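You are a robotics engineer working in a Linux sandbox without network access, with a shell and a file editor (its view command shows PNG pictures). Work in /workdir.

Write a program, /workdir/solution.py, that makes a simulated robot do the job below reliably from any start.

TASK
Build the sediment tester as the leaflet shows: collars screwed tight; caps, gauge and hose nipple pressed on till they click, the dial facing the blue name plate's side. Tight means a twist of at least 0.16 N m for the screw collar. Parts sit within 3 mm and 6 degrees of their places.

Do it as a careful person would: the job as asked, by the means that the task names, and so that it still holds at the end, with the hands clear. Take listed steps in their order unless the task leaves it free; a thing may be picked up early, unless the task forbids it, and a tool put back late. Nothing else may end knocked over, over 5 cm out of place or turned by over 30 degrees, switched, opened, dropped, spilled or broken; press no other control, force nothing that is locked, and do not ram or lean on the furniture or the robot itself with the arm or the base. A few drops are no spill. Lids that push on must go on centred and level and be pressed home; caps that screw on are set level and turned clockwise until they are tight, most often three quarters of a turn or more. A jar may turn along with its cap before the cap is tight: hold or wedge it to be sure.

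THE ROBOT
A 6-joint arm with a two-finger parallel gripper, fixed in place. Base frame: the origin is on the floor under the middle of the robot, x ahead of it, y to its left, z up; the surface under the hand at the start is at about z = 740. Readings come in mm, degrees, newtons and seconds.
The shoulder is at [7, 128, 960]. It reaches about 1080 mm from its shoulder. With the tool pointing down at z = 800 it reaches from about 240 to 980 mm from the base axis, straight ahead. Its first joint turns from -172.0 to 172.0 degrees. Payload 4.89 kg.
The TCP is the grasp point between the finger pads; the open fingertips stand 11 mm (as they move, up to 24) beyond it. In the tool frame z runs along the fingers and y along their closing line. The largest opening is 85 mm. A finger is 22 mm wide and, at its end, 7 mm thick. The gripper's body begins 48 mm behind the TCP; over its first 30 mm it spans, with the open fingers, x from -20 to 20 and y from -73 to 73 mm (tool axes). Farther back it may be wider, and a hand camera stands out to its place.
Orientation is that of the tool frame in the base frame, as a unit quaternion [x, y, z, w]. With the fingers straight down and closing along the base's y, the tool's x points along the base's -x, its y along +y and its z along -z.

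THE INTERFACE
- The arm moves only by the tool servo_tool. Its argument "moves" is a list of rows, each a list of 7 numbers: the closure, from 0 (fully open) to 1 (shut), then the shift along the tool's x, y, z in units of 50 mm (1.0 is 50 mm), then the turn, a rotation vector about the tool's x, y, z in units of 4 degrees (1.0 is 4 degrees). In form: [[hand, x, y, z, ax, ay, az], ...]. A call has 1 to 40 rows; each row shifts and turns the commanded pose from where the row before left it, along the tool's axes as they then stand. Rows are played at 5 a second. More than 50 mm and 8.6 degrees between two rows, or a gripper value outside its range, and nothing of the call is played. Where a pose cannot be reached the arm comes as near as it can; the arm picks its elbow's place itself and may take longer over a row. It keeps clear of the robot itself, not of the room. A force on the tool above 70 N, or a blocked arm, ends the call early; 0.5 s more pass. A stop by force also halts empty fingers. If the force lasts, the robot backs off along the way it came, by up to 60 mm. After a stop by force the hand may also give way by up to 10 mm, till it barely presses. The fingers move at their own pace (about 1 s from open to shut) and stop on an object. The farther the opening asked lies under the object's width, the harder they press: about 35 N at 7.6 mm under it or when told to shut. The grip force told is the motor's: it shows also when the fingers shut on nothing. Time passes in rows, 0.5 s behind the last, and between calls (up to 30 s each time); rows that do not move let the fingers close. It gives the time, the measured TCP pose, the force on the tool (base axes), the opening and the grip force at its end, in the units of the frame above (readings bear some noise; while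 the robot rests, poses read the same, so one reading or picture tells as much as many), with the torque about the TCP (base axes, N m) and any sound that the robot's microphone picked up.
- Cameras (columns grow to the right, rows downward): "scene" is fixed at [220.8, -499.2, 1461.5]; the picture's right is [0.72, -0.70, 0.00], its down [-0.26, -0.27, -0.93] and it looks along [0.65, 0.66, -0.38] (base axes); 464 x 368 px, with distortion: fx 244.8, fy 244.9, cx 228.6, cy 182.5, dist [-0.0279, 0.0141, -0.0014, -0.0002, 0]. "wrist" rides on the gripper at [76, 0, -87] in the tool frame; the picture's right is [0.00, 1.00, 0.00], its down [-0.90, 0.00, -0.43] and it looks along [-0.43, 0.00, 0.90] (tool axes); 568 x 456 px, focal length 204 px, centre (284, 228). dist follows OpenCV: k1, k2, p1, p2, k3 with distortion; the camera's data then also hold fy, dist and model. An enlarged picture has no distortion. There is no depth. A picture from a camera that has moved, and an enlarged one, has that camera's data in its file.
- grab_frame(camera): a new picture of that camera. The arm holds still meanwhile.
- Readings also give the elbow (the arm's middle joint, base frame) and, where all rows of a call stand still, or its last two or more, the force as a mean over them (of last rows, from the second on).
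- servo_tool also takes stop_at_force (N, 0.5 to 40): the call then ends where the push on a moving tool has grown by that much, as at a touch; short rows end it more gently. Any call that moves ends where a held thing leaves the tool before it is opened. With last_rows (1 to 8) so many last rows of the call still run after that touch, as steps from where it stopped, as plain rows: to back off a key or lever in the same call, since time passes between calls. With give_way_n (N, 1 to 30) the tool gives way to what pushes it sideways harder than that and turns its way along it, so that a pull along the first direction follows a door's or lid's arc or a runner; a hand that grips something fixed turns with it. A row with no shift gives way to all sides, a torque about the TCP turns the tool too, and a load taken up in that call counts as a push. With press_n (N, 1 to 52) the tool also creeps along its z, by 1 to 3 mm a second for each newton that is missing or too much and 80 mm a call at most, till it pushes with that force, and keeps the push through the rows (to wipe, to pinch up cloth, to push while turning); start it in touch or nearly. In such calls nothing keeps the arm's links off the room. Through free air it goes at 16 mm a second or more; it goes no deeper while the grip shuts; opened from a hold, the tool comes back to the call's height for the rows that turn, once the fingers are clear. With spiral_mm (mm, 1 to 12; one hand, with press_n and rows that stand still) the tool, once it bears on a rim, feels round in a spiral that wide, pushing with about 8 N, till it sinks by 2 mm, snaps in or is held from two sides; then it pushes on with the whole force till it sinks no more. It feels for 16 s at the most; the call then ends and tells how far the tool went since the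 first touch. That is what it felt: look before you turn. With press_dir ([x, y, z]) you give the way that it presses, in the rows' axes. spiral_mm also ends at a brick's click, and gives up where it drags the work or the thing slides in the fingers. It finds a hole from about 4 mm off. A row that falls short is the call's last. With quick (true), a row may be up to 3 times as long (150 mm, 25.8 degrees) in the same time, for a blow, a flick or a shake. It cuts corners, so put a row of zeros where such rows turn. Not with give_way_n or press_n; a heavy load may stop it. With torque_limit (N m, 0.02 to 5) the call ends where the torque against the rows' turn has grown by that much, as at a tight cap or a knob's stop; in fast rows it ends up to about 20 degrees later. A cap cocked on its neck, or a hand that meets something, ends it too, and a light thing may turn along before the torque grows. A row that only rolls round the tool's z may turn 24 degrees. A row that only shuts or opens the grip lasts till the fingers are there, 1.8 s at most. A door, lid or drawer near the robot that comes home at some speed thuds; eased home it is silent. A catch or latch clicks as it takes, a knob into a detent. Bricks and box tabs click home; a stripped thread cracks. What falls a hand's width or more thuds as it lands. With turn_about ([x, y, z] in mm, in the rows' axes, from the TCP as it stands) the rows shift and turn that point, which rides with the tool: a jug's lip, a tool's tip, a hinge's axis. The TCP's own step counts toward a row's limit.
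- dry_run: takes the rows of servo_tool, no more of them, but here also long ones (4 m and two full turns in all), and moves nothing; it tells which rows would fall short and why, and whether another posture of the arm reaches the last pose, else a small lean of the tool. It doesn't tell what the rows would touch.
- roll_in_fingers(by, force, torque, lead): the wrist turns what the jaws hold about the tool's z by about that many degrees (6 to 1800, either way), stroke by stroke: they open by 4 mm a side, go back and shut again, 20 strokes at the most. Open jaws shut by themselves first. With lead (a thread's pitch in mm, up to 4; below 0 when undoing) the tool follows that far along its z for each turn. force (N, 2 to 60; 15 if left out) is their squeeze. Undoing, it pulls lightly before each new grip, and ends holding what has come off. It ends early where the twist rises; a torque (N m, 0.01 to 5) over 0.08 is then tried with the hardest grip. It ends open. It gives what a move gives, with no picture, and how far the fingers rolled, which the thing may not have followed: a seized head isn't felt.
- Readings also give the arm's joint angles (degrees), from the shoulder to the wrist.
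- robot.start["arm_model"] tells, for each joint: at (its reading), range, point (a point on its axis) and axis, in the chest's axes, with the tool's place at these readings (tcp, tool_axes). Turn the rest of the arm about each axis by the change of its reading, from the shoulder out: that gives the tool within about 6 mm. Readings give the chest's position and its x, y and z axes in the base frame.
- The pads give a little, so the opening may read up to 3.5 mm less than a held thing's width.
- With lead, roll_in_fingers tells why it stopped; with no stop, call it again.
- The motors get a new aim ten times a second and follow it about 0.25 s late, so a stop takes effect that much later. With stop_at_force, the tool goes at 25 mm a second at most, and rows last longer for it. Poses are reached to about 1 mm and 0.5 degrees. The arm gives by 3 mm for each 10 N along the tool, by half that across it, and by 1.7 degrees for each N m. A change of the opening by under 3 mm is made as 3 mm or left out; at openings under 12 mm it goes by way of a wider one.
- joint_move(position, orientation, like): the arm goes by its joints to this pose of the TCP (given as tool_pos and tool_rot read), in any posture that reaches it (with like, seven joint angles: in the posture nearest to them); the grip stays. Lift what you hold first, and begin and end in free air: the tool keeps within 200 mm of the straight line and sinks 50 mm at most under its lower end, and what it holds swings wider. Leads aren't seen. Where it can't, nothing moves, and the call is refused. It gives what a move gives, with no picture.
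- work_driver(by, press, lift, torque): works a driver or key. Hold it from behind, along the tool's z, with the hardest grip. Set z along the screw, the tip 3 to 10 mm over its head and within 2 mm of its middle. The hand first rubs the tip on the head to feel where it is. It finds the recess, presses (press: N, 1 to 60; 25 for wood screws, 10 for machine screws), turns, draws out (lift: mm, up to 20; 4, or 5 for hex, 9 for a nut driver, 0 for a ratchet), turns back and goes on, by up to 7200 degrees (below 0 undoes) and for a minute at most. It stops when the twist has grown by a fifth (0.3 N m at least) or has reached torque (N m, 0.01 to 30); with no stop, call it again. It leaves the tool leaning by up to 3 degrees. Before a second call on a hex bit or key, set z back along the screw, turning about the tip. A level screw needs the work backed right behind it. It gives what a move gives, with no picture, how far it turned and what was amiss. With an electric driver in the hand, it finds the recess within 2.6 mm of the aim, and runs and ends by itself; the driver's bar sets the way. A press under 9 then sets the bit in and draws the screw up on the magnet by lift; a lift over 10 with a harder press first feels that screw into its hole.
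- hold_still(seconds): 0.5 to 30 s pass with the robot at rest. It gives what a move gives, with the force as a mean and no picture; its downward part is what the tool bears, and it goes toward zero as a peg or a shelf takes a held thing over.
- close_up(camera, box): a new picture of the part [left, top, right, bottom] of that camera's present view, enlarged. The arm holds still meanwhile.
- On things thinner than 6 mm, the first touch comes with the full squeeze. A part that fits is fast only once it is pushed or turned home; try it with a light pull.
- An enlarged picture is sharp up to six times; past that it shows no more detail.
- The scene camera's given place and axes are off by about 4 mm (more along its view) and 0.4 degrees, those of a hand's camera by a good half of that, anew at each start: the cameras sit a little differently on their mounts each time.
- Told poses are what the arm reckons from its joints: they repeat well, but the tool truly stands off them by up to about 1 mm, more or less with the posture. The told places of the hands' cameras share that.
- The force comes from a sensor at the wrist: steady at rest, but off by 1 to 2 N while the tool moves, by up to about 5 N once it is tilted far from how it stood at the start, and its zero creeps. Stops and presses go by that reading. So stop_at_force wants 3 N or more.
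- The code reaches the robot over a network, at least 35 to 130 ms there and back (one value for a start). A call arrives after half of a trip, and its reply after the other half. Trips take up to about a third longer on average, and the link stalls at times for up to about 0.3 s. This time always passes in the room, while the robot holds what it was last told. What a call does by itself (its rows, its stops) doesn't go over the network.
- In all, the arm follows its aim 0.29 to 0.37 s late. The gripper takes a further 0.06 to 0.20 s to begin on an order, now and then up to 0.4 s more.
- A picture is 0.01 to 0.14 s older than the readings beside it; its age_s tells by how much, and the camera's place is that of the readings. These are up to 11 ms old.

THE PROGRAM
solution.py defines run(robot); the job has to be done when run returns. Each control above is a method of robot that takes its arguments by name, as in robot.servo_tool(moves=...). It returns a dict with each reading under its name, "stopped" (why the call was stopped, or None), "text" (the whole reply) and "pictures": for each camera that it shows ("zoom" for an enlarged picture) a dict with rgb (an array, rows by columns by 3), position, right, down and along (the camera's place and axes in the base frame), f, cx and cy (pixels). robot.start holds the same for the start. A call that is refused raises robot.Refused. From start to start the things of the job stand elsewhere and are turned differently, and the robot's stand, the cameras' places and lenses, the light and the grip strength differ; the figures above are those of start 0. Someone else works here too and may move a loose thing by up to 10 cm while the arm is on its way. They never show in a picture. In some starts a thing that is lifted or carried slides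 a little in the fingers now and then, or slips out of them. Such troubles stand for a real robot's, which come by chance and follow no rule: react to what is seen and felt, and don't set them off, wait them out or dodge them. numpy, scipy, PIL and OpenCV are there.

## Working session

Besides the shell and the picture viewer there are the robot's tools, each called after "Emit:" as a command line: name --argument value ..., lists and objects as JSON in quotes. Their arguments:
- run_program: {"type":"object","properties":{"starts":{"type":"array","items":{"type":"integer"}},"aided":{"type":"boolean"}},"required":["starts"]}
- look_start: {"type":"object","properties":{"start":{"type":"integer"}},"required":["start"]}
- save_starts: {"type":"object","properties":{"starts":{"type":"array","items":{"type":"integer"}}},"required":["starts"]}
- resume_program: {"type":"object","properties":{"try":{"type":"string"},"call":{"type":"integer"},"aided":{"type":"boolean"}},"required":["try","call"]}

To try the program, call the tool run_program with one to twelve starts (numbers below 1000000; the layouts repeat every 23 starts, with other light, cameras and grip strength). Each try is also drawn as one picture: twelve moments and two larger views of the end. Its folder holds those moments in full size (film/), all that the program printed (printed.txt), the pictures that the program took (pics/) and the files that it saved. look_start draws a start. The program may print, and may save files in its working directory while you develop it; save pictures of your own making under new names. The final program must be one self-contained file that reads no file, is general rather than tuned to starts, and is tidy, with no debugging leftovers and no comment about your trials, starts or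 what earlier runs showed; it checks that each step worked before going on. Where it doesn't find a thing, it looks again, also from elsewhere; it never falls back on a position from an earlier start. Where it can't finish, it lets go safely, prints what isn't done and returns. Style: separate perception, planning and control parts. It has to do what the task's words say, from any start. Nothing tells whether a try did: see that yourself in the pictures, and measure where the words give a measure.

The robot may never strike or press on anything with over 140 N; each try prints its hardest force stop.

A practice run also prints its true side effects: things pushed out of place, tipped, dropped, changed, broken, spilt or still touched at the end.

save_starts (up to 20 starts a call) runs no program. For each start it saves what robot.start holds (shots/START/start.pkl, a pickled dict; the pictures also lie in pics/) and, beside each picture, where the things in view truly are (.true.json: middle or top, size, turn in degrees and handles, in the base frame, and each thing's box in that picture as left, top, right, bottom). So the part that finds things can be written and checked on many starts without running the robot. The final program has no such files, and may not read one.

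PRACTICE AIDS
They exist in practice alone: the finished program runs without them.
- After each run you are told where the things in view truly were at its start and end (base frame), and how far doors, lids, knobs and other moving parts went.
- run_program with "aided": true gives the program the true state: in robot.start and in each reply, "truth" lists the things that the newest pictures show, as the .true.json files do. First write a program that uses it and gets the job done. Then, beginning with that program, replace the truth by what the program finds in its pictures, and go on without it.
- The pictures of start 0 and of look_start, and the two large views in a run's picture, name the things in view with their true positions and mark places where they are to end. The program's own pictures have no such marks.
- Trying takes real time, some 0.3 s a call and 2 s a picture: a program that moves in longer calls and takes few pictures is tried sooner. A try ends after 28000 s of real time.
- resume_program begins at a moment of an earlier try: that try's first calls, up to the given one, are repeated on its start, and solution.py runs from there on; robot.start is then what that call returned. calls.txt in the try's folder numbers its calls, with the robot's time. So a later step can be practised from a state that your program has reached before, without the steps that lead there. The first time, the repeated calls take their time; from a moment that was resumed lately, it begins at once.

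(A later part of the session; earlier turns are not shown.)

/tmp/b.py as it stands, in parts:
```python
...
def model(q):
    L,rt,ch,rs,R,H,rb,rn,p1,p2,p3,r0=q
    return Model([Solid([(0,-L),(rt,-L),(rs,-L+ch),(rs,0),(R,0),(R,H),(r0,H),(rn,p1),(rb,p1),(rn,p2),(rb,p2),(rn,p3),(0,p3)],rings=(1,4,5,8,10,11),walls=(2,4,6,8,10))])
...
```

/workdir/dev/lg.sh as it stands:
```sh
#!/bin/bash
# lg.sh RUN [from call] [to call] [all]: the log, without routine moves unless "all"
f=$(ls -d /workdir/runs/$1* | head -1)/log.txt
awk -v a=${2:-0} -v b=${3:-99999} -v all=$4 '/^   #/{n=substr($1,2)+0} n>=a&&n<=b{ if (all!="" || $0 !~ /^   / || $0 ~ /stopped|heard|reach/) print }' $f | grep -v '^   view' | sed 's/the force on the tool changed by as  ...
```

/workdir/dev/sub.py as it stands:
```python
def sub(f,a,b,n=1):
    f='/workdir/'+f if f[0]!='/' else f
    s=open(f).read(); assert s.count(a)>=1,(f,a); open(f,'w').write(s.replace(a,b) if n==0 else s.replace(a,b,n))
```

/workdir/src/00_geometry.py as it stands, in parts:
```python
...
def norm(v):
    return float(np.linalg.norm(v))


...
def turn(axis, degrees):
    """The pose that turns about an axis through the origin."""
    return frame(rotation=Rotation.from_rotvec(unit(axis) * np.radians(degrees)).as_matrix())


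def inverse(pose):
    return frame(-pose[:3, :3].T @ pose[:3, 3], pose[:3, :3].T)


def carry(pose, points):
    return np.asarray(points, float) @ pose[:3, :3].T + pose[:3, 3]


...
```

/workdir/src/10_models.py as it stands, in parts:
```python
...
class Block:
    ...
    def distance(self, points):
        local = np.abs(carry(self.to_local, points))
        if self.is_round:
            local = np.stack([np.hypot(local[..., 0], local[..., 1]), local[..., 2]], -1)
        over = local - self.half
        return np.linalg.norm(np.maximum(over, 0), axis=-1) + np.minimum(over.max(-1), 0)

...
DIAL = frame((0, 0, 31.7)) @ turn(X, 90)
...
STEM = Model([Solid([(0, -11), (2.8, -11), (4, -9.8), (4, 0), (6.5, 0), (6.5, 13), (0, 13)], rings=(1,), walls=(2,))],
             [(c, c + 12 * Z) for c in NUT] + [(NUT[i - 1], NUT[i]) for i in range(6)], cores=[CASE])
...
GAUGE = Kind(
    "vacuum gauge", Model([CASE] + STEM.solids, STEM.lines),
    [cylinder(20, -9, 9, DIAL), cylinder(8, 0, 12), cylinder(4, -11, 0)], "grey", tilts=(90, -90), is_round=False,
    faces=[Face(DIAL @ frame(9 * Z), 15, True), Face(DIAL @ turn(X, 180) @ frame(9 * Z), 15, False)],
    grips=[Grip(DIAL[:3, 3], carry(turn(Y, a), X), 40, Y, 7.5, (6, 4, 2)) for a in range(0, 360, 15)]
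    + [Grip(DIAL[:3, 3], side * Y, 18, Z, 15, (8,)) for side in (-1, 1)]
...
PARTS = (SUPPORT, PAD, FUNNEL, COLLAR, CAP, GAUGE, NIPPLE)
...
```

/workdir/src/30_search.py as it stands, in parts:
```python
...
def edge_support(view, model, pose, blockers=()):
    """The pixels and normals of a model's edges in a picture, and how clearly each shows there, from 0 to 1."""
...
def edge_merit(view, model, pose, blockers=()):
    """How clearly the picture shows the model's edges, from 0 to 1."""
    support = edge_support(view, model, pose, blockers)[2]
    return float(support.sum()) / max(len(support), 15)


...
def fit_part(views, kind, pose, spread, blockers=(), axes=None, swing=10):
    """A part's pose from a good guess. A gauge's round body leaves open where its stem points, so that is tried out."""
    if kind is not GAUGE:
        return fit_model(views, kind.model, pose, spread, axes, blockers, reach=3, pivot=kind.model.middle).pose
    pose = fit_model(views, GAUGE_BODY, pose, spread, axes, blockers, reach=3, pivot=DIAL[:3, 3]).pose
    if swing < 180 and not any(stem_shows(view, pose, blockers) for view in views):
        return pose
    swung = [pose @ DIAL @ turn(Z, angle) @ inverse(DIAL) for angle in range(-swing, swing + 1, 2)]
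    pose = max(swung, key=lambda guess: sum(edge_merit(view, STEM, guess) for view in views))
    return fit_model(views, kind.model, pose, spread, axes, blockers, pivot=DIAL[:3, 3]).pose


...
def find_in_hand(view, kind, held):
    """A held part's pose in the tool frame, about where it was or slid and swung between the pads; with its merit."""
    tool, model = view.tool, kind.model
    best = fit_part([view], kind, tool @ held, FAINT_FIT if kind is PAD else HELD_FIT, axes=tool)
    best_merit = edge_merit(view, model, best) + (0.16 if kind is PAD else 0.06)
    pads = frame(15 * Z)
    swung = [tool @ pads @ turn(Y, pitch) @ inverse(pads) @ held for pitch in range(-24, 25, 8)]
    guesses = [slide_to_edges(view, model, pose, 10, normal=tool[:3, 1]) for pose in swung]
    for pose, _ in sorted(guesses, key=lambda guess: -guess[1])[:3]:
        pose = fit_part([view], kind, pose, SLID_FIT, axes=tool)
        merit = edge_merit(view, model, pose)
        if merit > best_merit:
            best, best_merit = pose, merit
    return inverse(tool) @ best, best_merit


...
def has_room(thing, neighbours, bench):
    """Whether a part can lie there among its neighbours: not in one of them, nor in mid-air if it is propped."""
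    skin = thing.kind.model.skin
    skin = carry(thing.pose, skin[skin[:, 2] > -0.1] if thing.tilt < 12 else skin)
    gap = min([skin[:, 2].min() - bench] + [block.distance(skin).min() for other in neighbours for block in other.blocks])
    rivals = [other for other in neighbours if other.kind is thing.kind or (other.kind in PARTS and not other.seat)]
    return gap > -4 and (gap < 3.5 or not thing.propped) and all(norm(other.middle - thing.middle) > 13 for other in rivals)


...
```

```bash
cd /workdir && for s in 1 3 4 5 8 9 15 19; do echo == $s; W=120 dev/lg.sh 044_start$s | grep -E "^(LOWER|SEAT|HAND)" ; done | cut -c1-120 | head -120
```

```text
== 1
SEAT 15 vacuum gauge try 1 call 75 12:45:01 cpu 41
HAND v53 vacuum gauge [-20.94 16.84 15.72] d [0.92 0.63 -1.6] rot [0. -3.8 -1.5] m 0.79
HAND v54 vacuum gauge [-20.97 16.79 15.74] d [-0.03 -0.05 0.01] rot [-0. 0. 0.1] m 0.79
LOWER True [-0.3 0.13 0.06] F [0.4 -0.1 0.7]
SEAT 15 vacuum gauge try 2 call 92 12:46:16 cpu 52
HAND v59 vacuum gauge [13.17 8.06 44.95] d [-0.5 -0.53 0.68] rot [0.3 -1.4 -0.2] m 0.78
LOWER False [0.6 0.08 8.29] F [-1.1 1.2 -2.6]
HAND v60 vacuum gauge [13.08 8.02 45.05] d [-0.09 -0.04 0.1] rot [0.1 -0.1 -0.] m 0.78
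LOWER False [0.27 -0.22 10.] F [-1. 1.8 -1.3]
HAND v61 vacuum gauge [14.24 6.62 44.58] d [1.16 -1.41 -0.47] rot [1.9 1.4 -1.7] m 0.76
LOWER False [0.77 0.52 6.13] F [-0.6 1.5 -1.3]
HAND v62 vacuum gauge [14.22 6.6 44.59] d [-0.02 -0.02 0.01] rot [0.1 -0.1 0.1] m 0.78
LOWER True [0.38 -0.42 -0.5] F [-0.3 0.5 0.2]
SEAT 15 vacuum gauge try 3 call 145 12:48:55 cpu 59
HAND v65 vacuum gauge [4.42 -0.08 46.94] d [0.26 0.87 -0.49] rot [0. -0. -0.1] m 0.53
LOWER True [0.16 -0.46 0.73] F [-0.1 0.2 0.6]
SEAT 16 hose nipple try 1 call 180 12:50:41 cpu 61
HAND v70 hose nipple [-29.26 0.13 19.09] d [-0.44 0.12 0.06] rot [-0. -0. 0.4] m 0.53
LOWER True [-0.07 0.16 -0.43] F [0.4 -0.4 0.8]
SEAT 16 hose nipple try 2 call 196 12:51:28 cpu 67
HAND v75 hose nipple [-16.07 0.19 39.38] d [0.11 0.21 -0.03] rot [-0.1 -0.1 -0.2] m 0.72
LOWER True [-0.06 -0.11 0.08] F [1. -2.9 1.5]
SEAT 16 hose nipple try 3 call 217 12:52:29 cpu 72
HAND v78 hose nipple [-1.59 0.19 28.47] d [-0.73 -0.1 0.63] rot [0.1 -0.4 0.] m 0.61
LOWER True [0.26 0.1 3.1] F [0. 0.1 0.9]
== 3
SEAT 15 vacuum gauge try 1 call 72 12:44:39 cpu 39
SEAT 15 vacuum gauge try 2 call 81 12:45:22 cpu 42
HAND v63 vacuum gauge [14.72 8.9 42.82] d [-1.89 0.94 1.16] rot [-0.8 -0.7 2.4] m 0.69
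LOWER False [1.01 -0.04 7.43] F [-0.7 0.4 -1.5]
HAND v64 vacuum gauge [14.38 8.9 43.4] d [-0.33 -0.01 0.58] rot [0.3 0.2 0.7] m 0.66
LOWER False [0.49 -0.3 8.51] F [0.9 -0.8 0.5]
HAND v65 vacuum gauge [14.59 8.91 43.17] d [0.21 0.01 -0.22] rot [0.3 0.6 0.4] m 0.66
LOWER False [0.63 0.24 7.42] F [-0.7 -0.1 -0.1]
HAND v66 vacuum gauge [14.08 8.98 42.88] d [-0.52 0.07 -0.29] rot [-0.4 -2.4 -1.7] m 0.70
LOWER False [0.61 -0.62 4.68] F [-1. -0.2 -0.7]
HAND v67 vacuum gauge [14.03 8.98 43.03] d [-0.05 -0. 0.15] rot [-0.2 -0.1 -0.1] m 0.78
LOWER False [-0.09 0.4 10.09] F [-0.9 0.2 1.]
HAND v68 vacuum gauge [14. 8.97 43.] d [-0.02 -0.01 -0.04] rot [0. 0. 0.] m 0.78
LOWER True [0.4 0.03 -1.21] F [-1.2 0. 0.7]
SEAT 15 vacuum gauge try 3 call 164 12:50:00 cpu 71
HAND v71 vacuum gauge [3.79 -0.69 47.38] d [0.48 -0.17 -0.04] rot [-0.2 0. -0.6] m 0.48
LOWER False [-0.35 0.02 7.37] F [0.1 -1. -0.1]
HAND v72 vacuum gauge [3.8 -0.51 47.44] d [0.01 0.18 0.06] rot [-0.3 0. -0.2] m 0.54
LOWER True [-0.64 -0.57 0.47] F [0. -1.3 0.9]
SEAT 16 hose nipple try 1 call 205 12:51:57 cpu 74
HAND v77 hose nipple [-6.76 -0.11 21.73] d [0.55 0.13 -0.26] rot [0. 0.2 0.] m 0.50
LOWER True [-0.22 0.04 -0.4] F [1.4 -0.3 1.1]
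SEAT 16 hose nipple try 2 call 221 12:52:41 cpu 79
HAND v82 hose nipple [-15.45 -0.39 39.06] d [-0.04 -0.34 -0.09] rot [0.3 -0.3 0.6] m 0.71
LOWER True [-0.05 -0.63 -1.09] F [0.1 2.6 -2.1]
SEAT 16 hose nipple try 3 call 239 12:53:38 cpu 85
HAND v85 hose nipple [-1.71 -0.13 29.44] d [-0.7 0.02 0.55] rot [-0.2 0.1 -0.1] m 0.62
LOWER True [0.15 -0.62 -0.46] F [1. 0.2 0.]
== 4
SEAT 15 vacuum gauge try 1 call 70 12:44:12 cpu 41
HAND v48 vacuum gauge [-27.75 22.28 18.39] d [-0. -0.33 0.08] rot [0.2 -0.6 0.] m 0.69
LOWER True [0.26 -0.19 -0.43] F [0.3 -0.2 0.5]
SEAT 15 vacuum gauge try 2 call 82 12:45:16 cpu 51
HAND v53 vacuum gauge [14.75 -0.23 45.78] d [0.7 -0.32 -0.37] rot [0.3 1.5 -0.1] m 0.79
LOWER True [0.1 0. 0.44] F [-1. 2.5 1.4]
SEAT 16 hose nipple try 1 call 121 12:47:25 cpu 58
SEAT 16 hose nipple try 2 call 128 12:47:48 cpu 61
HAND v63 hose nipple [-7.06 -0.43 21.08] d [0.54 1.1 -0.31] rot [-0. -0.4 0.5] m 0.48
LOWER True [-0.06 -0.3 -0.34] F [0.4 0.2 0.6]
SEAT 16 hose nipple try 3 call 149 12:49:02 cpu 73
HAND v68 hose nipple [-1.75 -0.32 27.15] d [-0.02 -0.3 -0.3] rot [0.3 -0.3 -0.4] m 0.53
LOWER True [0.2 0.01 0.58] F [0.2 -2. 0.1]
== 5
SEAT 15 vacuum gauge try 1 call 124 12:49:06 cpu 111
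HAND v93 vacuum gauge [13.43 15.63 40.81] d [-0.8 -0.49 0.99] rot [0.2 -2. -1.2] m 0.76
LOWER True [0.44 -0.2 -0.74] F [2.5 -1.1 6.7]
SEAT 15 vacuum gauge try 2 call 141 12:50:09 cpu 114
HAND v96 vacuum gauge [-9.67 -0.42 45.66] d [-12.86 -0.71 -1.88] rot [0.1 -24. 1.3] m 0.50
SEAT 15 vacuum gauge try 3 call 157 12:51:13 cpu 116
HAND v104 vacuum gauge [-3.49 -0.52 47.1] d [0.5 -0.94 0.3] rot [0. 0. 0.2] m 0.49
LOWER True [-0.29 0.38 0.49] F [-0.3 0.7 1.]
SEAT 16 hose nipple try 1 call 199 12:53:39 cpu 136
HAND v109 hose nipple [-2.5 0.04 21.17] d [-0.34 0.09 -0.81] rot [0. -0.3 -0.2] m 0.51
LOWER True [-0.23 -0.15 -0.39] F [1. 0.4 1.3]
SEAT 16 hose nipple try 2 call 212 12:54:21 cpu 143
HAND v114 hose nipple [-15.45 -0.2 39.05] d [0.19 -0.16 -0.13] rot [0.3 0.1 0.6] m 0.64
LOWER True [0.45 -0.01 -1.4] F [-2.5 1.7 -3.]
SEAT 16 hose nipple try 3 call 236 12:55:22 cpu 148
HAND v117 hose nipple [-1.87 0.03 28.71] d [-0.17 0.66 0.47] rot [0.1 -0. 0.] m 0.57
LOWER True [0.54 -0.61 -0.4] F [-1.1 -0.2 0.3]
== 8
SEAT 15 vacuum gauge try 1 call 71 12:44:39 cpu 51
HAND v50 vacuum gauge [0.69 0.08 18.6] d [0.46 -0.04 -1.33] rot [1. -2.2 0.1] m 0.77
LOWER True [0.35 0.04 -0.52] F [0.7 -0.3 0.6]
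SEAT 15 vacuum gauge try 2 call 90 12:46:14 cpu 62
HAND v55 vacuum gauge [13.55 0.07 46.65] d [-0.95 -0.63 1.44] rot [-0.1 -2.6 -0.4] m 0.82
LOWER False [0.47 0.09 6.73] F [-0.2 -0.6 -1.1]
HAND v56 vacuum gauge [12.76 0.15 47.02] d [-0.79 0.08 0.37] rot [0. -1.6 0.2] m 0.82
LOWER False [0.29 0.33 8.33] F [0.3 -0.6 -1.]
HAND v57 vacuum gauge [12.46 0.14 47.18] d [-0.29 -0.01 0.16] rot [-0. -0.5 -0.1] m 0.80
LOWER False [0.45 0.24 8.21] F [0.6 -0.7 -0.7]
HAND v58 vacuum gauge [11.54 0.12 47.59] d [-0.93 -0.02 0.41] rot [0. -1.8 0.1] m 0.81
LOWER False [0.25 0.27 6.56] F [1. -0.6 -1.2]
HAND v59 vacuum gauge [10.83 0.1 47.82] d [-0.71 -0.02 0.23] rot [-0. -1.4 -0.2] m 0.76
LOWER False [0.21 -0.24 10.06] F [0.2 -0.4 0.2]
HAND v60 vacuum gauge [10.82 0.1 47.82] d [-0.01 0.01 0.] rot [0. -0.1 0.] m 0.75
LOWER False [0.55 0.89 6.94] F [0.9 -0.3 0.2]
HAND v61 vacuum gauge [10.71 0.11 47.82] d [-0.11 0. -0.] rot [-0. -0.3 -0.] m 0.75
LOWER False [-0.14 0.02 8.96] F [-0.1 -0.6 -1.2]
SEAT 15 vacuum gauge try 3 call 185 12:50:37 cpu 70
HAND v66 vacuum gauge [14.51 -15.53 39.79] d [-0.18 0.73 1.51] rot [-0.4 -0. 0.9] m 0.81
LOWER False [0.64 0.39 7.11] F [-0.7 -1.6 -0.8]
HAND v67 vacuum gauge [14.36 -15.55 39.99] d [-0.15 -0.01 0.2] rot [0. -0.2 0.1] m 0.79
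LOWER False [0.7 0.21 7.3] F [-1. -1.4 -1.2]
HAND v68 vacuum gauge [14.38 -15.49 40.01] d [0.02 0.05 0.03] rot [-0.1 0. 0.1] m 0.80
LOWER False [0.23 0.39 8.2] F [0.5 -1.2 -0.1]
HAND v69 vacuum gauge [14.3 -15.57 40.05] d [-0.09 -0.08 0.03] rot [0.1 -0.1 -0.1] m 0.80
LOWER True [0.53 -0.05 0.61] F [0.6 -1.3 0.9]
SEAT 16 hose nipple try 1 call 254 12:53:43 cpu 82
HAND v75 hose nipple [-0.3 0.41 27.29] d [0.19 0.02 0.01] rot [-0.2 -1.1 0.3] m 0.50
LOWER False [0.26 0.07 6.48] F [0.2 0. -0.1]
HAND v76 hose nipple [-0.31 0.53 27.03] d [-0.01 0.12 -0.26] rot [-0.1 -1. 0.2] m 0.53
LOWER False [0.1 0.08 7.24] F [0.3 -0.1 0.2]
```

```bash
cd /workdir && W=170 dev/lg.sh 044_start19 | grep -vE "^(FIX|CAL|SEARCH)" | sed -n '/SEAT 15/,/SEAT 16/p' | head -50; cat dev/idv.py | head -40
```

```text
SEAT 15 vacuum gauge try 1 call 75 12:45:08 cpu 58
PLAN 8.6s vacuum gauge [779.3 -60. 748.6] tilt 90 dir 134 park [-0. -20. 12.] [0. 1. 0.] | lean 1 roll -59 open 77 c 1.9 | lean 0 roll -87 open 77 c 4.5
SIGHT v51 vacuum gauge [779.2 -60.1 748.7] tilt 90 dir 133 d [-0.16 -0.15 -0.07] rot 2.0 m 0.45
HAND v52 vacuum gauge [0.35 -20.52 12.42] d [0.32 -0.29 -0.03] rot [-0.7 -0.5 -0.4] m 0.72
 #86 t169 [654. -153.2 761.4] F [0.5 0. 0.5] Tw 0.00 w 61.6 40.7 stopped in row 7: FORCE
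LOWER True [-0.02 -0.31 0.3] F [0.5 0. 0.5]
LOSE vacuum gauge [654.1 -153.9 749.2] tilt 90 dir 150
SEAT 15 vacuum gauge try 2 call 88 12:46:06 cpu 67
IDENT v53 [654. -154.] 0.48 vacuum gauge [654.1 -153.5 748.9] tilt 90 dir 150 1s
IDENT v53 P [654. -154.] 0.61 P vacuum gauge [653.7 -153.8 749.] tilt 88 dir 151 2s
CROSS v53 v54 2 0.53 vacuum gauge [654.2 -153.6 749.2] tilt 90 dir 150 | 0.43 P vacuum gauge [653.8 -153.7 749.8] tilt 88 dir 150
IDENT v54 [642. -157.] 0.62 vacuum gauge [654.4 -153.5 749.] tilt 90 dir 150 1s
IDENT v54 P [642. -157.] 0.43 P vacuum gauge [654. -153.6 749.7] tilt 88 dir 151 2s
CROSS v54 v53 2 0.53 vacuum gauge [654.2 -153.6 749.2] tilt 90 dir 150 | 0.43 P vacuum gauge [653.8 -153.7 749.8] tilt 88 dir 150
PLAN 0.7s vacuum gauge [654.2 -153.6 749.2] tilt 90 dir 150 hole [14. -8. 44.] [-0.6 0.3 -0.8] | lean 53 roll -163 open 54 c 5.3 | lean 40 roll -2 open 54 c 5.0
STAND v55 hole [756.14 43.86 760.04] d [-0.26 0.31 0.08] axis [-0.1 -0.] yaw -46.8 m 0.63
SIGHT v56 vacuum gauge [654.3 -153.4 748.8] tilt 90 dir 150 d [0.19 0.28 -0.51] rot 0.8 m 0.51
HAND v57 vacuum gauge [12.99 -7.63 44.94] d [-0.57 0.84 0.74] rot [-0.7 -0.5 0.3] m 0.78
STAND v57 hole [755.72 43.46 760.17] d [-0.42 -0.41 0.14] axis [-0.3 -0.] yaw -46.8 m 0.66
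 #107 t222 [739.4 40.6 803.9] F [1.4 -0.3 1.5] Tw 0.02 w 39.6 40.6 stopped in row 15: FORCE
LOWER True [0.38 -0.18 -0.56] F [1.4 -0.3 1.5]
SEAT 15 vacuum gauge try 3 call 109 12:47:32 cpu 77
PLAN 0.2s vacuum gauge [756.1 43.3 779.9] tilt 0 dir 88 seat [4. -0. 47.] [-0.1 0. -1.] | lean 7 roll -99 open 32 c 1.4 | lean 7 roll 122 open 32 c 1.5
STAND v58 port [630.05 469.85 798.] d [-1.04 -0.99 0.08] axis [-0. 0.] yaw -90.1 m 0.67
SIGHT v59 vacuum gauge [755.8 43.7 779.9] tilt 0 dir 87 d [-0.32 0.38 0.03] rot 1.0 m 0.37
HAND v60 vacuum gauge [-3.07 0.73 57.19] d [-6.95 0.47 9.94] rot [-1. -15.8 -1.7] m 0.49
HAND v61 vacuum gauge [-3.1 1.03 57.3] d [-0.03 0.3 0.11] rot [-0.4 0.1 -0.2] m 0.56
STAND v61 port [630.05 469.89 798.07] d [-0. 0.04 0.07] axis [-0.1 0.] yaw -90.1 m 0.67
 #130 t270 [630.1 465.6 864.4] F [0.8 1.6 0.9] Tw -0.00 w 18.0 41.1 stopped in row 6: FORCE
LOWER False [0.06 0.95 9.17] F [0.8 1.6 0.9]
HAND v62 vacuum gauge [-3.17 1.04 57.47] d [-0.07 0.01 0.17] rot [-0. -0. -0.2] m 0.55
STAND v62 port [630.05 469.91 798.11] d [0. 0.02 0.04] axis [-0.1 0.1] yaw -90.1 m 0.68
 #140 t282 [630.3 465.4 865.3] F [0.6 0.2 0.7] Tw 0.01 w 18.0 40.4 stopped in row 6: FORCE
LOWER False [0.09 -0.12 9.79] F [0.6 0.2 0.7]
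HAND v63 vacuum gauge [-3.26 1.06 57.63] d [-0.09 0.03 0.16] rot [-0. 0. -0.1] m 0.57
STAND v63 port [630.05 469.94 798.16] d [0. 0.03 0.05] axis [-0.1 0.1] yaw -90.1 m 0.68
 #149 t292 [630.6 464.4 865.2] F [0.3 -0.3 0.8] Tw 0.01 w 18.0 40.2 stopped in row 7: FORCE
LOWER False [0.21 0.13 9.52] F [0.3 -0.3 0.8]
HAND v64 vacuum gauge [-3.21 1.17 57.6] d [0.05 0.11 -0.04] rot [-0.1 0. -0.] m 0.56
STAND v64 port [630.05 469.92 798.13] d [-0. -0.02 -0.03] axis [-0.1 0.] yaw -90.1 m 0.67
 #155 t299 [630.5 466.2 863.7] F [1. 0.8 0.6] Tw 0.00 w 18.0 40.9 stopped in row 7: FORCE
LOWER False [-0.21 0.69 8.09] F [1. 0.8 0.6]
HAND v65 vacuum gauge [-3.13 1.26 57.61] d [0.09 0.09 0.01] rot [-0.1 0. -0.1] m 0.56
STAND v65 port [630.05 469.93 798.15] d [0. 0.01 0.02] axis [-0.2 0.] yaw -90.1 m 0.68
 #165 t311 [629.1 466.1 863.9] F [0.7 0.9 0.8] Tw 0.00 w 18.0 41.5 stopped in row 7: FORCE
LOWER False [-0.38 0.89 8.23] F [0.7 0.9 0.8]
HAND v66 vacuum gauge [-3.11 1.28 57.57] d [0.02 0.02 -0.03] rot [-0. 0. -0.] m 0.55
STAND v66 port [630.05 469.96 798.21] d [-0. 0.03 0.06] axis [-0.2 0.] yaw -90.1 m 0.68
 #174 t321 [631.1 465.1 865.4] F [0.5 -0.2 0.8] Tw -0.01 w 18.0 41.1 stopped in row 7: FORCE
LOWER False [0.07 0.28 9.71] F [0.5 -0.2 0.8]
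"""idv.py RUN:ids ... : crops with the fitted models drawn"""
import sys; sys.path.insert(0,'/workdir/dev')
from off import *
K={k.name:k for k in PARTS+FIXTURES+(BOSS,PORT,PEDESTAL,HOLE)}
def recs(run,i):
    out=[]
    try:
        with open(glob.glob('/workdir/runs/%s*'%run)[0]+'/v/%03d.rec'%i,'rb') as f:
            while True: out.append(pickle.load(f))
    except (EOFError,FileNotFoundError): return out
if __name__=='__main__':
    ims=[]; o=dict(x.split('=') for x in sys.argv[1:] if '=' in x); size=int(o.get('size',300))
    for a in [x for x in sys.argv[1:] if '=' not in x]:
        run,ids=a.split(':')
        for i in map(int,ids.split(',')):
            v=rv(run,i); R={r['kind']:r for r in recs(run,i) if r['kind']}
            im=draw(v,[] if 'raw' in o else [(K[k].model,r['pose']) for k,r in R.items()],sc=size/456)
            w=im.shape[1]; im=im[:,(w-size)//2:(w+size)//2].copy() if 'wide' not in o else im
            cv2.putText(im,'%d '%i+' '.join('%s %.2f'%(k[-6:],r['merit']) for k,r in R.items()),(3,13),0,.45,(0,255,255)); ims.append(im)
    sheet(ims,int(o.get('cols',min(len(ims),4))))
```

```bash
cd /workdir && cat src/20*.py
```

```text
# =============================================================================
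# Perception
# =============================================================================

FAN = 12


class View:
    """One picture with its camera's pose (x right, y down, z along the view).

    hiders are the models, with their poses, of what the hand carried in front of the camera.
    """

    def __init__(self, rgb, pose, f, cx, cy, tool=None, opening=85.0):
        self.rgb, self.pose, self.f = rgb, pose, f
        self.centre = np.array([cx, cy]) - 0.5
        self.tool, self.opening, self.hiders = tool, opening, []
        self.eye = pose[:3, 3]
        self.size = np.array(rgb.shape[1::-1])
        self.smooth = cv2.GaussianBlur(rgb.astype(np.float32), (0, 0), 0.9)
        self._slopes, self._edge_maps = {}, {}

    def project(self, points):
        local = carry(inverse(self.pose), points)
        return self.f * local[..., :2] / np.maximum(local[..., 2:], 1.0) + self.centre

    def rays(self, pixels):
        xy = (np.asarray(pixels, float) - self.centre) / self.f
        return np.concatenate([xy, np.ones_like(xy[..., :1])], -1) @ self.pose[:3, :3].T

    def at_height(self, pixels, z):
        rays = self.rays(pixels)
        return self.eye + rays * (z - self.eye[2]) / np.minimum(rays[..., 2:], -1e-3)

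    def scale(self, point):
        """Pixels to the millimetre at a point."""
        return self.f / max((point - self.eye) @ self.pose[:3, 2], 1.0)

    def shows(self, pixels, border=2):
        return ((pixels >= border) & (pixels <= self.size - 1 - border)).all(-1)

    def sample(self, pixels, image=None):
        pixels = np.asarray(pixels, np.float32)
        grid = pixels if pixels.ndim == 3 else pixels[None]
        values = cv2.remap(self.smooth if image is None else image, grid[..., 0], grid[..., 1], cv2.INTER_LINEAR,
                           borderMode=cv2.BORDER_REPLICATE)
        return values if pixels.ndim == 3 else values[0]

    def slopes(self, blur):
        """Brightness slopes of the three colours along x and y, on a square-root scale."""
        if blur not in self._slopes:
            tone = cv2.GaussianBlur(np.sqrt(self.rgb.astype(np.float32) + 10) * 22, (0, 0), blur)
            self._slopes[blur] = [cv2.Sobel(tone, cv2.CV_32F, dx, 1 - dx, scale=blur / 8) for dx in (1, 0)]
        return self._slopes[blur]

    def edge_strength(self, pixels, normals, blur):
        """How much of an edge runs across the normals at the pixels (a grid of rows by columns)."""
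        gx, gy = (self.sample(pixels, g) for g in self.slopes(blur))
        nx, ny = normals[:, None, 0:1], normals[:, None, 1:2]
        across = np.sqrt(((gx * nx + gy * ny) ** 2).mean(-1))
        along = np.sqrt(((gy * nx - gx * ny) ** 2).mean(-1))
        return np.maximum(across - along, 0)

    def crisp(self):
        """The strength of each pixel's edge, less the slopes of soft shadows, and twice its normal's angle."""
        fine, soft = (np.sqrt(sum(g ** 2 for g in self.slopes(blur)).mean(2)) / blur for blur in (1.0, 3.0))
        gx, gy = self.slopes(1.0)
        return np.maximum(fine - soft, 0), np.arctan2((2 * gx * gy).sum(2), (gx ** 2 - gy ** 2).sum(2))

    def edge_maps(self, play):
        """For each of a fan of normals, how clear an edge lies within play pixels of each pixel, from 0 to 1."""
        if play not in self._edge_maps:
            strength, angle = self.crisp
            disc, maps = cv2.getStructuringElement(cv2.MORPH_ELLIPSE, (2 * play + 1,) * 2), []
            for way in np.arange(FAN) * 2 * np.pi / FAN:
                edges = strength / (strength + 1.5) * np.maximum(np.cos(angle - way), 0) ** 2
                maps.append(cv2.GaussianBlur(cv2.dilate(edges.astype(np.float32), disc), (0, 0), 0.6 + 0.5 * play))
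            self._edge_maps[play] = np.pad(np.array(maps)[:, 1:-1, 1:-1], ((0, 0), (1, 1), (1, 1)))
        return self._edge_maps[play]

    def behind_hand(self, points):
        """Which points the gripper hides."""
        if self.tool is None:
            return np.zeros(points.shape[:-1], bool)
        to_tool = inverse(self.tool)
        eye, local = carry(to_tool, self.eye), carry(to_tool, points)
        hidden = np.zeros(local.shape[:-1], bool)
        for low, high in hand_boxes(self.opening):
            with np.errstate(divide="ignore", invalid="ignore"):
                t0, t1 = (low - eye) / (local - eye), (high - eye) / (local - eye)
            enter, leave = np.minimum(t0, t1).max(-1), np.maximum(t0, t1).min(-1)
            hidden |= (enter < leave) & (enter < 1) & (leave > 0)
        return hidden

    def covered(self):
        """The mask of the pixels that the gripper covers."""
        grid = np.stack(np.meshgrid(*(np.arange(2, n, 4) for n in self.size)), -1)
        mask = cv2.dilate(self.behind_hand(self.eye + 300 * self.rays(grid)).astype(np.uint8), np.ones((5, 5), np.uint8))
        return cv2.resize(mask, tuple(int(n) for n in self.size), interpolation=cv2.INTER_NEAREST) > 0


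class Fit:
    """A model's pose in pictures; support is the share of its edges that the pictures bear out."""

    def __init__(self, pose, support, dots=0):
        self.pose, self.support, self.dots = pose, support, dots


RAY_STEPS = np.concatenate([np.arange(0.7, 12, 0.7), np.arange(12, 90, 1.8)])


def in_sight(view, model, pose, points, blockers):
    """Which of a model's points the view shows, past the hand, the model itself and other (model, pose) pairs."""
    world = carry(pose, points)
    shown = view.shows(view.project(world), 4) & ~view.behind_hand(world)
    sight = points[shown, None] + RAY_STEPS[:, None] * unit(carry(inverse(pose), view.eye) - points[shown])[:, None]
    hidden = model.contains(sight).any(1)
    for other, other_pose in [*blockers, *view.hiders]:
        hidden |= other.contains(carry(inverse(other_pose) @ pose, sight)).any(1)
    shown[shown] = ~hidden
    return shown


def visible_edges(view, model, pose, blockers=()):
    """Model-frame points of the edges that the view shows, with their normals in the picture."""
    spacing = float(np.clip(7 / view.scale(pose[:3, 3]), 0.6, 4))
    points, tangents = model.edges(carry(inverse(pose), view.eye), spacing)
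    shown = in_sight(view, model, pose, points, blockers)
    points, tangents = points[shown], tangents[shown]
    along = unit(view.project(carry(pose, points + 0.1 * tangents)) - view.project(carry(pose, points)))
    return points, along[:, ::-1] * [-1, 1]


def match_edges(view, pixels, normals, reach):
    """Offset along each normal to the likeliest edge within reach, and that edge's strength."""
    offsets = np.linspace(-reach - 1, reach + 1, int(4 * min(reach + 1, 12)) + 1)
    blur = 1.0 if reach < 8 else 1.8
    strength = view.edge_strength(pixels[:, None] + offsets[:, None] * normals[:, None], normals, blur)
    before, middle, after = strength[:, :-2], strength[:, 1:-1], strength[:, 2:]
    merit = np.where((middle >= before) & (middle > after), middle ** 0.5 * np.exp(-(offsets[1:-1] / reach) ** 2), 0)
    best = merit.argmax(1)
    before, middle, after = (a[np.arange(len(best)), best] for a in (before, middle, after))
    fraction = np.clip(0.5 * (after - before) / np.maximum(2 * middle - before - after, 1e-6), -0.5, 0.5)
    return offsets[1:-1][best] + fraction * (offsets[1] - offsets[0]), np.where(merit.max(1) > 0, middle, 0)


def dark_marks(view, scale, floor=10):
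    """How much darker than their surroundings the pixels of narrow marks are, from 0 to 1."""
    grey = view.smooth.mean(2)
    size = 2 * int(1.4 * scale) + 3
    around = cv2.morphologyEx(grey, cv2.MORPH_CLOSE, cv2.getStructuringElement(cv2.MORPH_ELLIPSE, (size, size)))
    return (around - grey) / (around + floor)


def find_dots(view, scale):
    """Centres of the dark specks that have the size of a screen's holes."""
    depth = dark_marks(view, scale)
    _, _, stats, centres = cv2.connectedComponentsWithStats((depth > (0.3 if scale > 2.5 else 0.15)).astype(np.uint8))
    area, extent = stats[1:, 4] / scale ** 2, stats[1:, 2:4].max(1) / scale
    return centres[1:][(area > 0.35) & (area < 5.5) & (extent < 3.4)]


def match_dots(view, model, pose, dots):
    """Each dot with the nearest point of the model's rings: points, picture normals and offsets."""
    to_model = inverse(pose)
    eye, rays = carry(to_model, view.eye), view.rays(dots) @ to_model[:3, :3].T
    if not len(dots) or not len(model.dots) or eye[2] < model.dots[0, 1] + 10:
        return np.zeros((0, 3)), np.zeros((0, 2)), np.zeros(0)
    height = model.dots[0, 1]
    spots = (eye + rays * (height - eye[2]) / rays[:, 2:]) * [1, 1, 0]
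    gaps = np.abs(np.linalg.norm(spots, axis=1)[:, None] - model.dots[:, 0])
    keep = gaps.min(1) < 1.6
    outward = unit(spots[keep])
    points = outward * model.dots[gaps.argmin(1)[keep], :1] + height * Z
    pixels = view.project(carry(pose, points))
    normals = unit(view.project(carry(pose, points + 0.1 * np.cross(Z, outward))) - pixels)[:, ::-1] * [-1, 1]
    return points, normals, ((dots[keep] - pixels) * normals).sum(1)


def best_shift(view, model, pose, shifts, step, blockers=()):
    """The pose, moved by that one of the shifts (step mm apart) at which its edges fit best, and its merit."""
    points, normals = visible_edges(view, model, pose, blockers)
    if len(points) < 10:
        return pose, 0.0
    pick = slice(None, None, max(1, len(points) // 130))
    ways = np.round(np.arctan2(normals[pick, 1], normals[pick, 0]) * FAN / np.pi).astype(int) % FAN
    weights = 1 / np.sqrt(np.bincount(ways)[ways] + 2)
    pixels = np.clip(view.project(carry(pose, points[pick])[:, None] + shifts) + 0.5, 0, view.size - 1).astype(int)
    maps = view.edge_maps(min(int(0.5 * step * view.scale(pose[:3, 3])), 4))
    merit = weights @ maps[ways[:, None], pixels[..., 1], pixels[..., 0]] / weights.sum()
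    return shifted(pose, shifts[merit.argmax()]), float(merit.max())


def slide_to_edges(view, model, pose, reach, blockers=(), normal=None, steps=14):
    """The pose, slid across the view (or in the plane with this normal) to where its edges fit best, and its merit."""
    plane = with_axis((0, 0, 0), pose[:3, 3] - view.eye if normal is None else normal)
    step = max(reach / steps, 1 / view.scale(pose[:3, 3]))
    ticks = np.arange(-int(reach / step), int(reach / step) + 1) * step
    shifts = (ticks[:, None, None] * plane[:3, 0] + ticks[:, None] * plane[:3, 1]).reshape(-1, 3)
    return best_shift(view, model, pose, shifts, step, blockers)


def fit_model(views, model, pose, spread, axes=None, blockers=(), reach=1.2, anchor=None, pivot=(0, 0, 0)):
    """Pulls the model's edges onto those of the pictures.

    spread tells how far the model may shift (mm) and turn (degrees, about the pivot) from the anchor
    pose along and about the given axes; reach is how far (mm) edges are looked for at first.
    """
    axes = np.eye(3) if axes is None else axes[:3, :3]
    anchor = pose if anchor is None else anchor
    stiffness = 1 / np.concatenate([spread[:3], np.radians(spread[3:])]) ** 2
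    dots = [find_dots(v, v.scale(pose[:3, 3])) if len(model.dots) else None for v in views]
    borne, total, dot_count = 0, 0, 0
    for share in (1, 0.7, 0.45, 0.25, 0, 0):
        centre = carry(pose, pivot)
        rows, gaps, weights, widths = [], [], [], []
        borne, total, dot_count = 0, 0, 0
        for view, specks in zip(views, dots):
            span = max(2.0, share * reach * view.scale(centre))
            points, normals = visible_edges(view, model, pose, blockers)
            if len(points) < 5:
                continue
            gap, strength = match_edges(view, view.project(carry(pose, points)), normals, span)
            weight = np.clip((strength - 0.5) / 4, 0, 1)
            borne, total = borne + int(((strength > 0.9) & (np.abs(gap) < 1.5)).sum()), total + len(gap)
            if specks is not None and share < 0.5:
                more, more_normals, more_gap = match_dots(view, model, pose, specks)
                points, normals = np.vstack([points, more]), np.vstack([normals, more_normals])
                gap, weight = np.concatenate([gap, more_gap]), np.concatenate([weight, np.full(len(more), 4.0)])
                dot_count += int((np.abs(more_gap) < max(1.0, 0.3 * view.scale(centre))).sum())
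            world = carry(pose, points)
            pixels = view.project(world)
            pull = np.stack([((view.project(world + 0.01 * a) - pixels) * normals).sum(1) * 100 for a in np.eye(3)], 1)
            rows.append(np.hstack([pull @ axes, np.cross(world - centre, pull) @ axes]))
            gaps.append(gap)
            weights.append(weight)
            widths.append(np.full(len(gap), max(0.6, span / 3)))
        if not rows:
            break
        rows, gaps, weights, widths = np.vstack(rows), *map(np.concatenate, (gaps, weights, widths))
        drift = np.concatenate([(centre - carry(anchor, pivot)) @ axes,
                                Rotation.from_matrix(pose[:3, :3] @ anchor[:3, :3].T).as_rotvec() @ axes])
        step = np.zeros(6)
        for _ in range(6):
            w = weights / (1 + ((gaps - rows @ step) / widths) ** 2) / (8 * widths ** 2)
            step = np.linalg.solve(rows.T @ (w[:, None] * rows) + np.diag(stiffness), rows.T @ (w * gaps) - stiffness * drift)
        swing = frame(rotation=Rotation.from_rotvec(axes @ step[3:]).as_matrix())
        pose = frame(centre + axes @ step[:3]) @ swing @ frame(-centre) @ pose
    return Fit(pose, borne / max(total, 30), dot_count)
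```

```bash
cd /workdir && W=170 dev/lg.sh 044_start19 174 260 | grep -vE "^(FIX|CAL|SEARCH| #)"  | head -40; python3 dev/idv.py 044_start19:60,68,69,70 044_start5:96,97,98,99 size=330
```

```text
LOWER False [0.07 0.28 9.71] F [0.5 -0.2 0.8]
HAND v67 vacuum gauge [-3.19 1.29 57.68] d [-0.09 0.01 0.11] rot [-0. -0. -0.1] m 0.56
STAND v67 port [630.05 469.95 798.2] d [-0. -0.01 -0.01] axis [-0.2 0.] yaw -90.1 m 0.68
LOWER False [-0.27 0.3 7.55] F [0.3 0.4 -0.6]
PRINT vacuum gauge: it does not go down into its place
LOSE vacuum gauge [756.6 45.8 791.4] tilt 15 dir -85
SEAT 15 vacuum gauge try 4 call 198 12:51:39 cpu 81
IDENT v68 [757. 46.] 0.26 vacuum gauge [756.7 57.2 802.6] tilt 164 dir -85 1s
IDENT v68 P [757. 46.] 0.26 P vacuum gauge [757. 48.7 813.5] tilt 161 dir 101 | 0.24 P vacuum gauge [757. 57.3 796.] tilt 162 dir -89 3s
CROSS v68 v69 2 
IDENT v69 [795. 82.] 0.14 vacuum gauge [764.5 61. 768.9] tilt 90 dir 53 1s
IDENT v69 P [795. 82.] 0.64 P vacuum gauge [756.1 51.1 781.4] tilt 16 dir 88 | 0.18 P vacuum gauge [760.1 71.2 779.7] tilt 84 dir -62 3s
CROSS v69 v68 1 
IDENT v71 [1056. -96.] 1s
IDENT v71 P [1056. -96.] 2s
IDENT v72 [989. -163.] 0s
IDENT v72 P [989. -163.] 3s
IDENT v73 [749. 46.] 0.18 vacuum gauge [757.5 54.5 803.1] tilt 180 dir -171 1s
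IDENT v73 P [749. 46.] 0.25 P vacuum gauge [757. 59.4 798.7] tilt 156 dir -94 | 0.24 P vacuum gauge [756.6 62.4 796.9] tilt 137 dir -89 3s
CROSS v73 v74 1 
IDENT v74 [811. 72.] 1s
IDENT v74 P [811. 72.] 0.68 P vacuum gauge [756.6 51. 781.1] tilt 16 dir 91 | 0.17 P vacuum gauge [759.7 66.8 787.6] tilt 103 dir -70 3s
CROSS v74 v73 1 
IDENT v76 [821. -85.] 2s
IDENT v76 P [821. -85.] 0.12 P vacuum gauge [827.6 -72.2 797.7] tilt 171 dir -21 | 0.11 P vacuum gauge [842.3 -85.3 760.6] tilt 72 dir 133 3s
IDENT v77 [687. 59.] 2s
IDENT v77 P [687. 59.] 0.20 P vacuum gauge [696.7 75.9 777.4] tilt 35 dir 31 | 0.17 P vacuum gauge [695. 79. 755.9] tilt 39 dir 32 3s
IDENT v78 [810. 188.] 2s
IDENT v78 P [810. 188.] 0.28 P vacuum gauge [831.6 169.2 788.7] tilt 140 dir -93 | 0.12 P vacuum gauge [806.5 175.1 795.7] tilt 142 dir 51 3s
CROSS v78 v79 1 
IDENT v79 [872. 173.] 2s
IDENT v79 P [872. 173.] 0.11 P vacuum gauge [818.1 156.5 798.8] tilt 122 dir 88 6s
CROSS v79 v78 0 
IDENT v81 [975. -192.] 1s
IDENT v81 P [975. -192.] 2s
IDENT v82 [1075. 243.] 1s
IDENT v82 P [1075. 243.] 2s
IDENT v83 [751. 43.] 0.24 vacuum gauge [757.9 51.8 802.9] tilt 168 dir 99 1s
IDENT v83 P [751. 43.] 0.33 P vacuum gauge [754.1 60.8 776.6] tilt 35 dir -77 | 0.22 P vacuum gauge [759.3 56.4 796.] tilt 155 dir -157 3s
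CROSS v83 v84 1 
```

View /tmp/m.png

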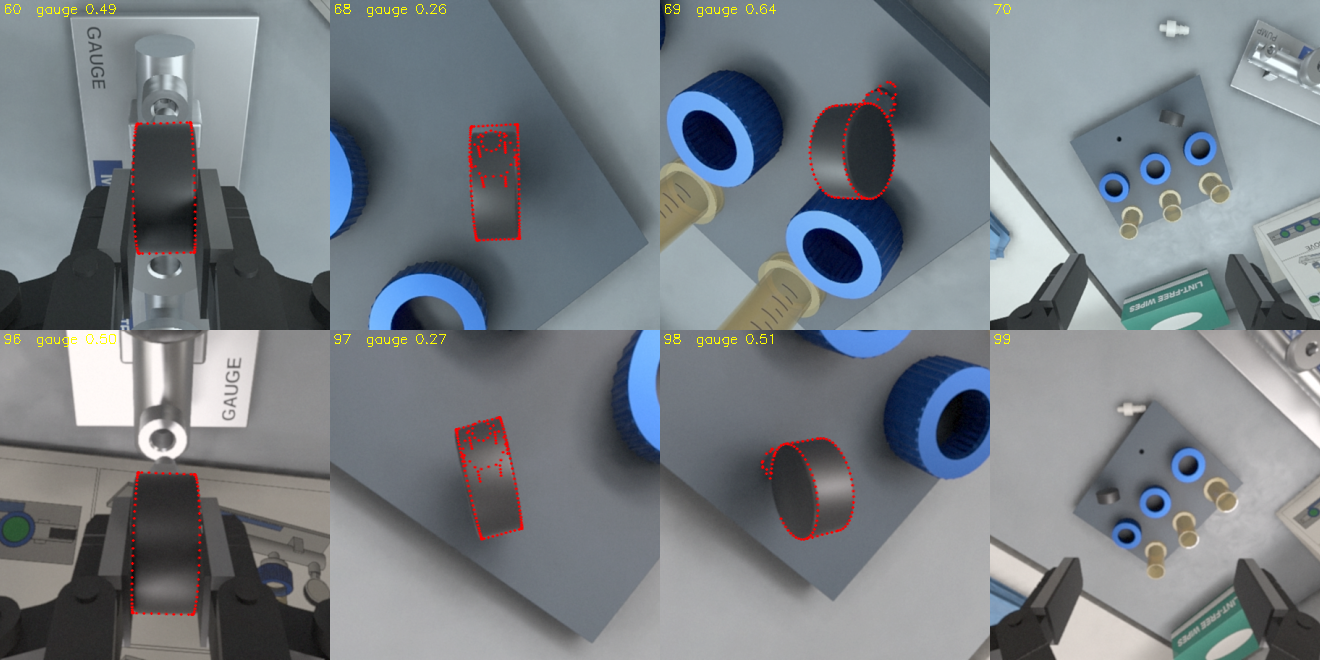

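```bash
cd /workdir && cat dev/sub.py dev/off.py && cp src/30_search.py /tmp/30_old.py && python3 - <<'E'
import sys; sys.path.insert(0,'dev')
from sub import sub
sub('src/30_search.py','''    swung = [pose @ DIAL @ turn(Z, angle) @ inverse(DIAL) for angle in range(-swing, swing + 1, 2)]
    pose = max(swung, key=lambda guess: sum(edge_merit(view, STEM, guess) for view in views))
''','''    swung = {angle: pose @ DIAL @ turn(Z, angle) @ inverse(DIAL) for angle in range(-swing, swing + 1, 2)}
    merits = {angle: sum((edge_support(view, STEM, guess)[2] - 0.2).sum() for view in views) - np.sqrt(abs(angle)) / 10
              for angle, guess in swung.items()}
    pose = swung[max(merits, key=merits.get)]
''')
sub('src/30_search.py','''    swung = [tool @ pads @ turn(Y, pitch) @ inverse(pads) @ held for pitch in range(-24, 25, 8)]
''','''    swung = [tool @ pads @ turn(Y, pitch) @ inverse(pads) @ held for pitch in ([0] if kind is GAUGE else range(-24, 25, 8))]
''')
sub('src/30_search.py','''    skin = thing.kind.model.skin
    skin = carry(thing.pose, skin[skin[:, 2] > -0.1] if thing.tilt < 12 else skin)
    gap = min([skin[:, 2].min() - bench] + [block.distance(skin).min() for other in neighbours for block in other.blocks])
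    rivals = [other for other in neighbours if other.kind is thing.kind or (other.kind in PARTS and not other.seat)]
    return gap > -4 and (gap < 3.5 or not thing.propped) and all(norm(other.middle - thing.middle) > 13 for other in rivals)
''','''    skin, may_sink = carry(thing.pose, thing.kind.model.skin), (thing.kind.model.skin[:, 2] < -0.1) & (thing.tilt < 25)
    gaps = np.min([skin[:, 2] - bench] + [block.distance(skin) for other in neighbours for block in other.blocks], 0)
    rivals = [other for other in neighbours if other.kind is thing.kind or (other.kind in PARTS and not other.seat)]
    return (gaps[~may_sink].min() > -4 and (gaps.min() < 3.5 or not thing.propped)
            and all(norm(other.middle - thing.middle) > 13 for other in rivals))
''')
E
./build.sh; cat build.sh; ls dev
```

```text
def sub(f,a,b,n=1):
    f='/workdir/'+f if f[0]!='/' else f
    s=open(f).read(); assert s.count(a)>=1,(f,a); open(f,'w').write(s.replace(a,b) if n==0 else s.replace(a,b,n))
import sys,glob,pickle,json
G={}
exec(compile(''.join(open(f).read() for f in sorted(glob.glob('/workdir/src/*.py'))),'solution','exec'),G)
globals().update(G)
np.set_printoptions(precision=2,suppress=True,linewidth=150)
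def oldview(n,d='runs/006_start0',dt=(1.5,-.8,3.1)):
    p=pickle.load(open(f'/workdir/{d}/{n}.pkl','rb')); t,R=p['tool']
    return View(p['rgb'],frame(p['position']+R@np.array(dt),np.column_stack([p['right'],p['down'],p['along']])),p['f'],p['cx'],p['cy'],frame(t,R),p['w'])
def draw(v,items,crop=None,sc=1,text=''):
    im=(255*(v.rgb[:,:,::-1]/255.)**.7).astype(np.uint8).copy()
    if sc!=1: im=cv2.resize(im,None,fx=sc,fy=sc,interpolation=cv2.INTER_CUBIC if sc>1 else cv2.INTER_AREA)
    for m,T in items:
        P,_=visible_edges(v,m,T)
        for u in (v.project(carry(T,P))+.5)*sc-.5:
            cv2.circle(im,tuple(np.round(u*8).astype(int)),6,(0,0,255),-1,cv2.LINE_AA,3)
    if text: cv2.putText(im,text,(3,13),0,.45,(0,255,255))
    return im
def sheet(ims,cols,f='/tmp/m.png'):
    h=max(i.shape[0] for i in ims); w=max(i.shape[1] for i in ims)
    M=np.zeros(((len(ims)+cols-1)//cols*h,cols*w,3),np.uint8)
    for k,i in enumerate(ims): M[k//cols*h:k//cols*h+i.shape[0],k%cols*w:k%cols*w+i.shape[1]]=i
    cv2.imwrite(f,M)
def rv(run,i,error=None):
    d=pickle.load(open((glob.glob('/workdir/runs/%s*'%run)[0])+'/v/%03d.pkl'%i,'rb'))
    pose=d['pose'] if error is None else d['pose']@inverse(d['error'])@error
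    v=View(cv2.imdecode(d['png'],1),pose,d['f'],*d['c'],d['tool'],d['w']); v.error=d['error']; v.id=i; return v
def survey(s):
    out=[]
    for f in sorted(glob.glob(f'/workdir/runs/005_start{s}/pics/*zoom.png')):
        p=json.load(open(f[:-4]+'.json')); told=Camera.told_pose(p)
        mount=frame((76,0,-87),np.column_stack([[0,1,0],[-.9035,0,-.4286],[-.4286,0,.9035]]))
        out.append(View(cv2.imread(f)[:,:,::-1].copy(),told,p['f'],p['cx'],p['cy'],told@inverse(mount),85))
    return out
#!/bin/bash
cd /workdir; cat src/*.py "$@" > solution.py; python3 -m py_compile solution.py
base.py
bench_feat.py
bench_id.py
bench_make.py
bench_truth.py
debug.py
exp.py
idv.py
lg.sh
meas.py
mk.py
mont.py
off.py
plan.py
reid.py
simall.py
sub.py
sv.py
```

```bash
cd /workdir && cat dev/reid.py
```

```text
"""reid.py RUN:ids : runs identify again on recorded views"""
import sys,time; sys.path.insert(0,'/workdir/dev')
from idv import *
for a in sys.argv[1:]:
    run,ids=a.split(':')
    for i in map(int,ids.split(',')):
        v=rv(run,i); r=[r for r in recs(run,i) if r['f']=='identify'][0]; t0=time.time()
        t,m=identify(v,r['ray'],[K[k] for k in r['kinds']],r['grounds'],[Thing(K[n],p) for n,p in r['near']],r['grey'])
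        print(run,i,'was',r['kind'],'%.2f'%r['merit'],'now',*([t.kind.name,t.middle.round(1),'tilt %.0f dir %.0f m %.2f'%(t.tilt,bearing(t.pose[:3,2]),m)] if t else [None]),'%.1fs'%(time.time()-t0))
```

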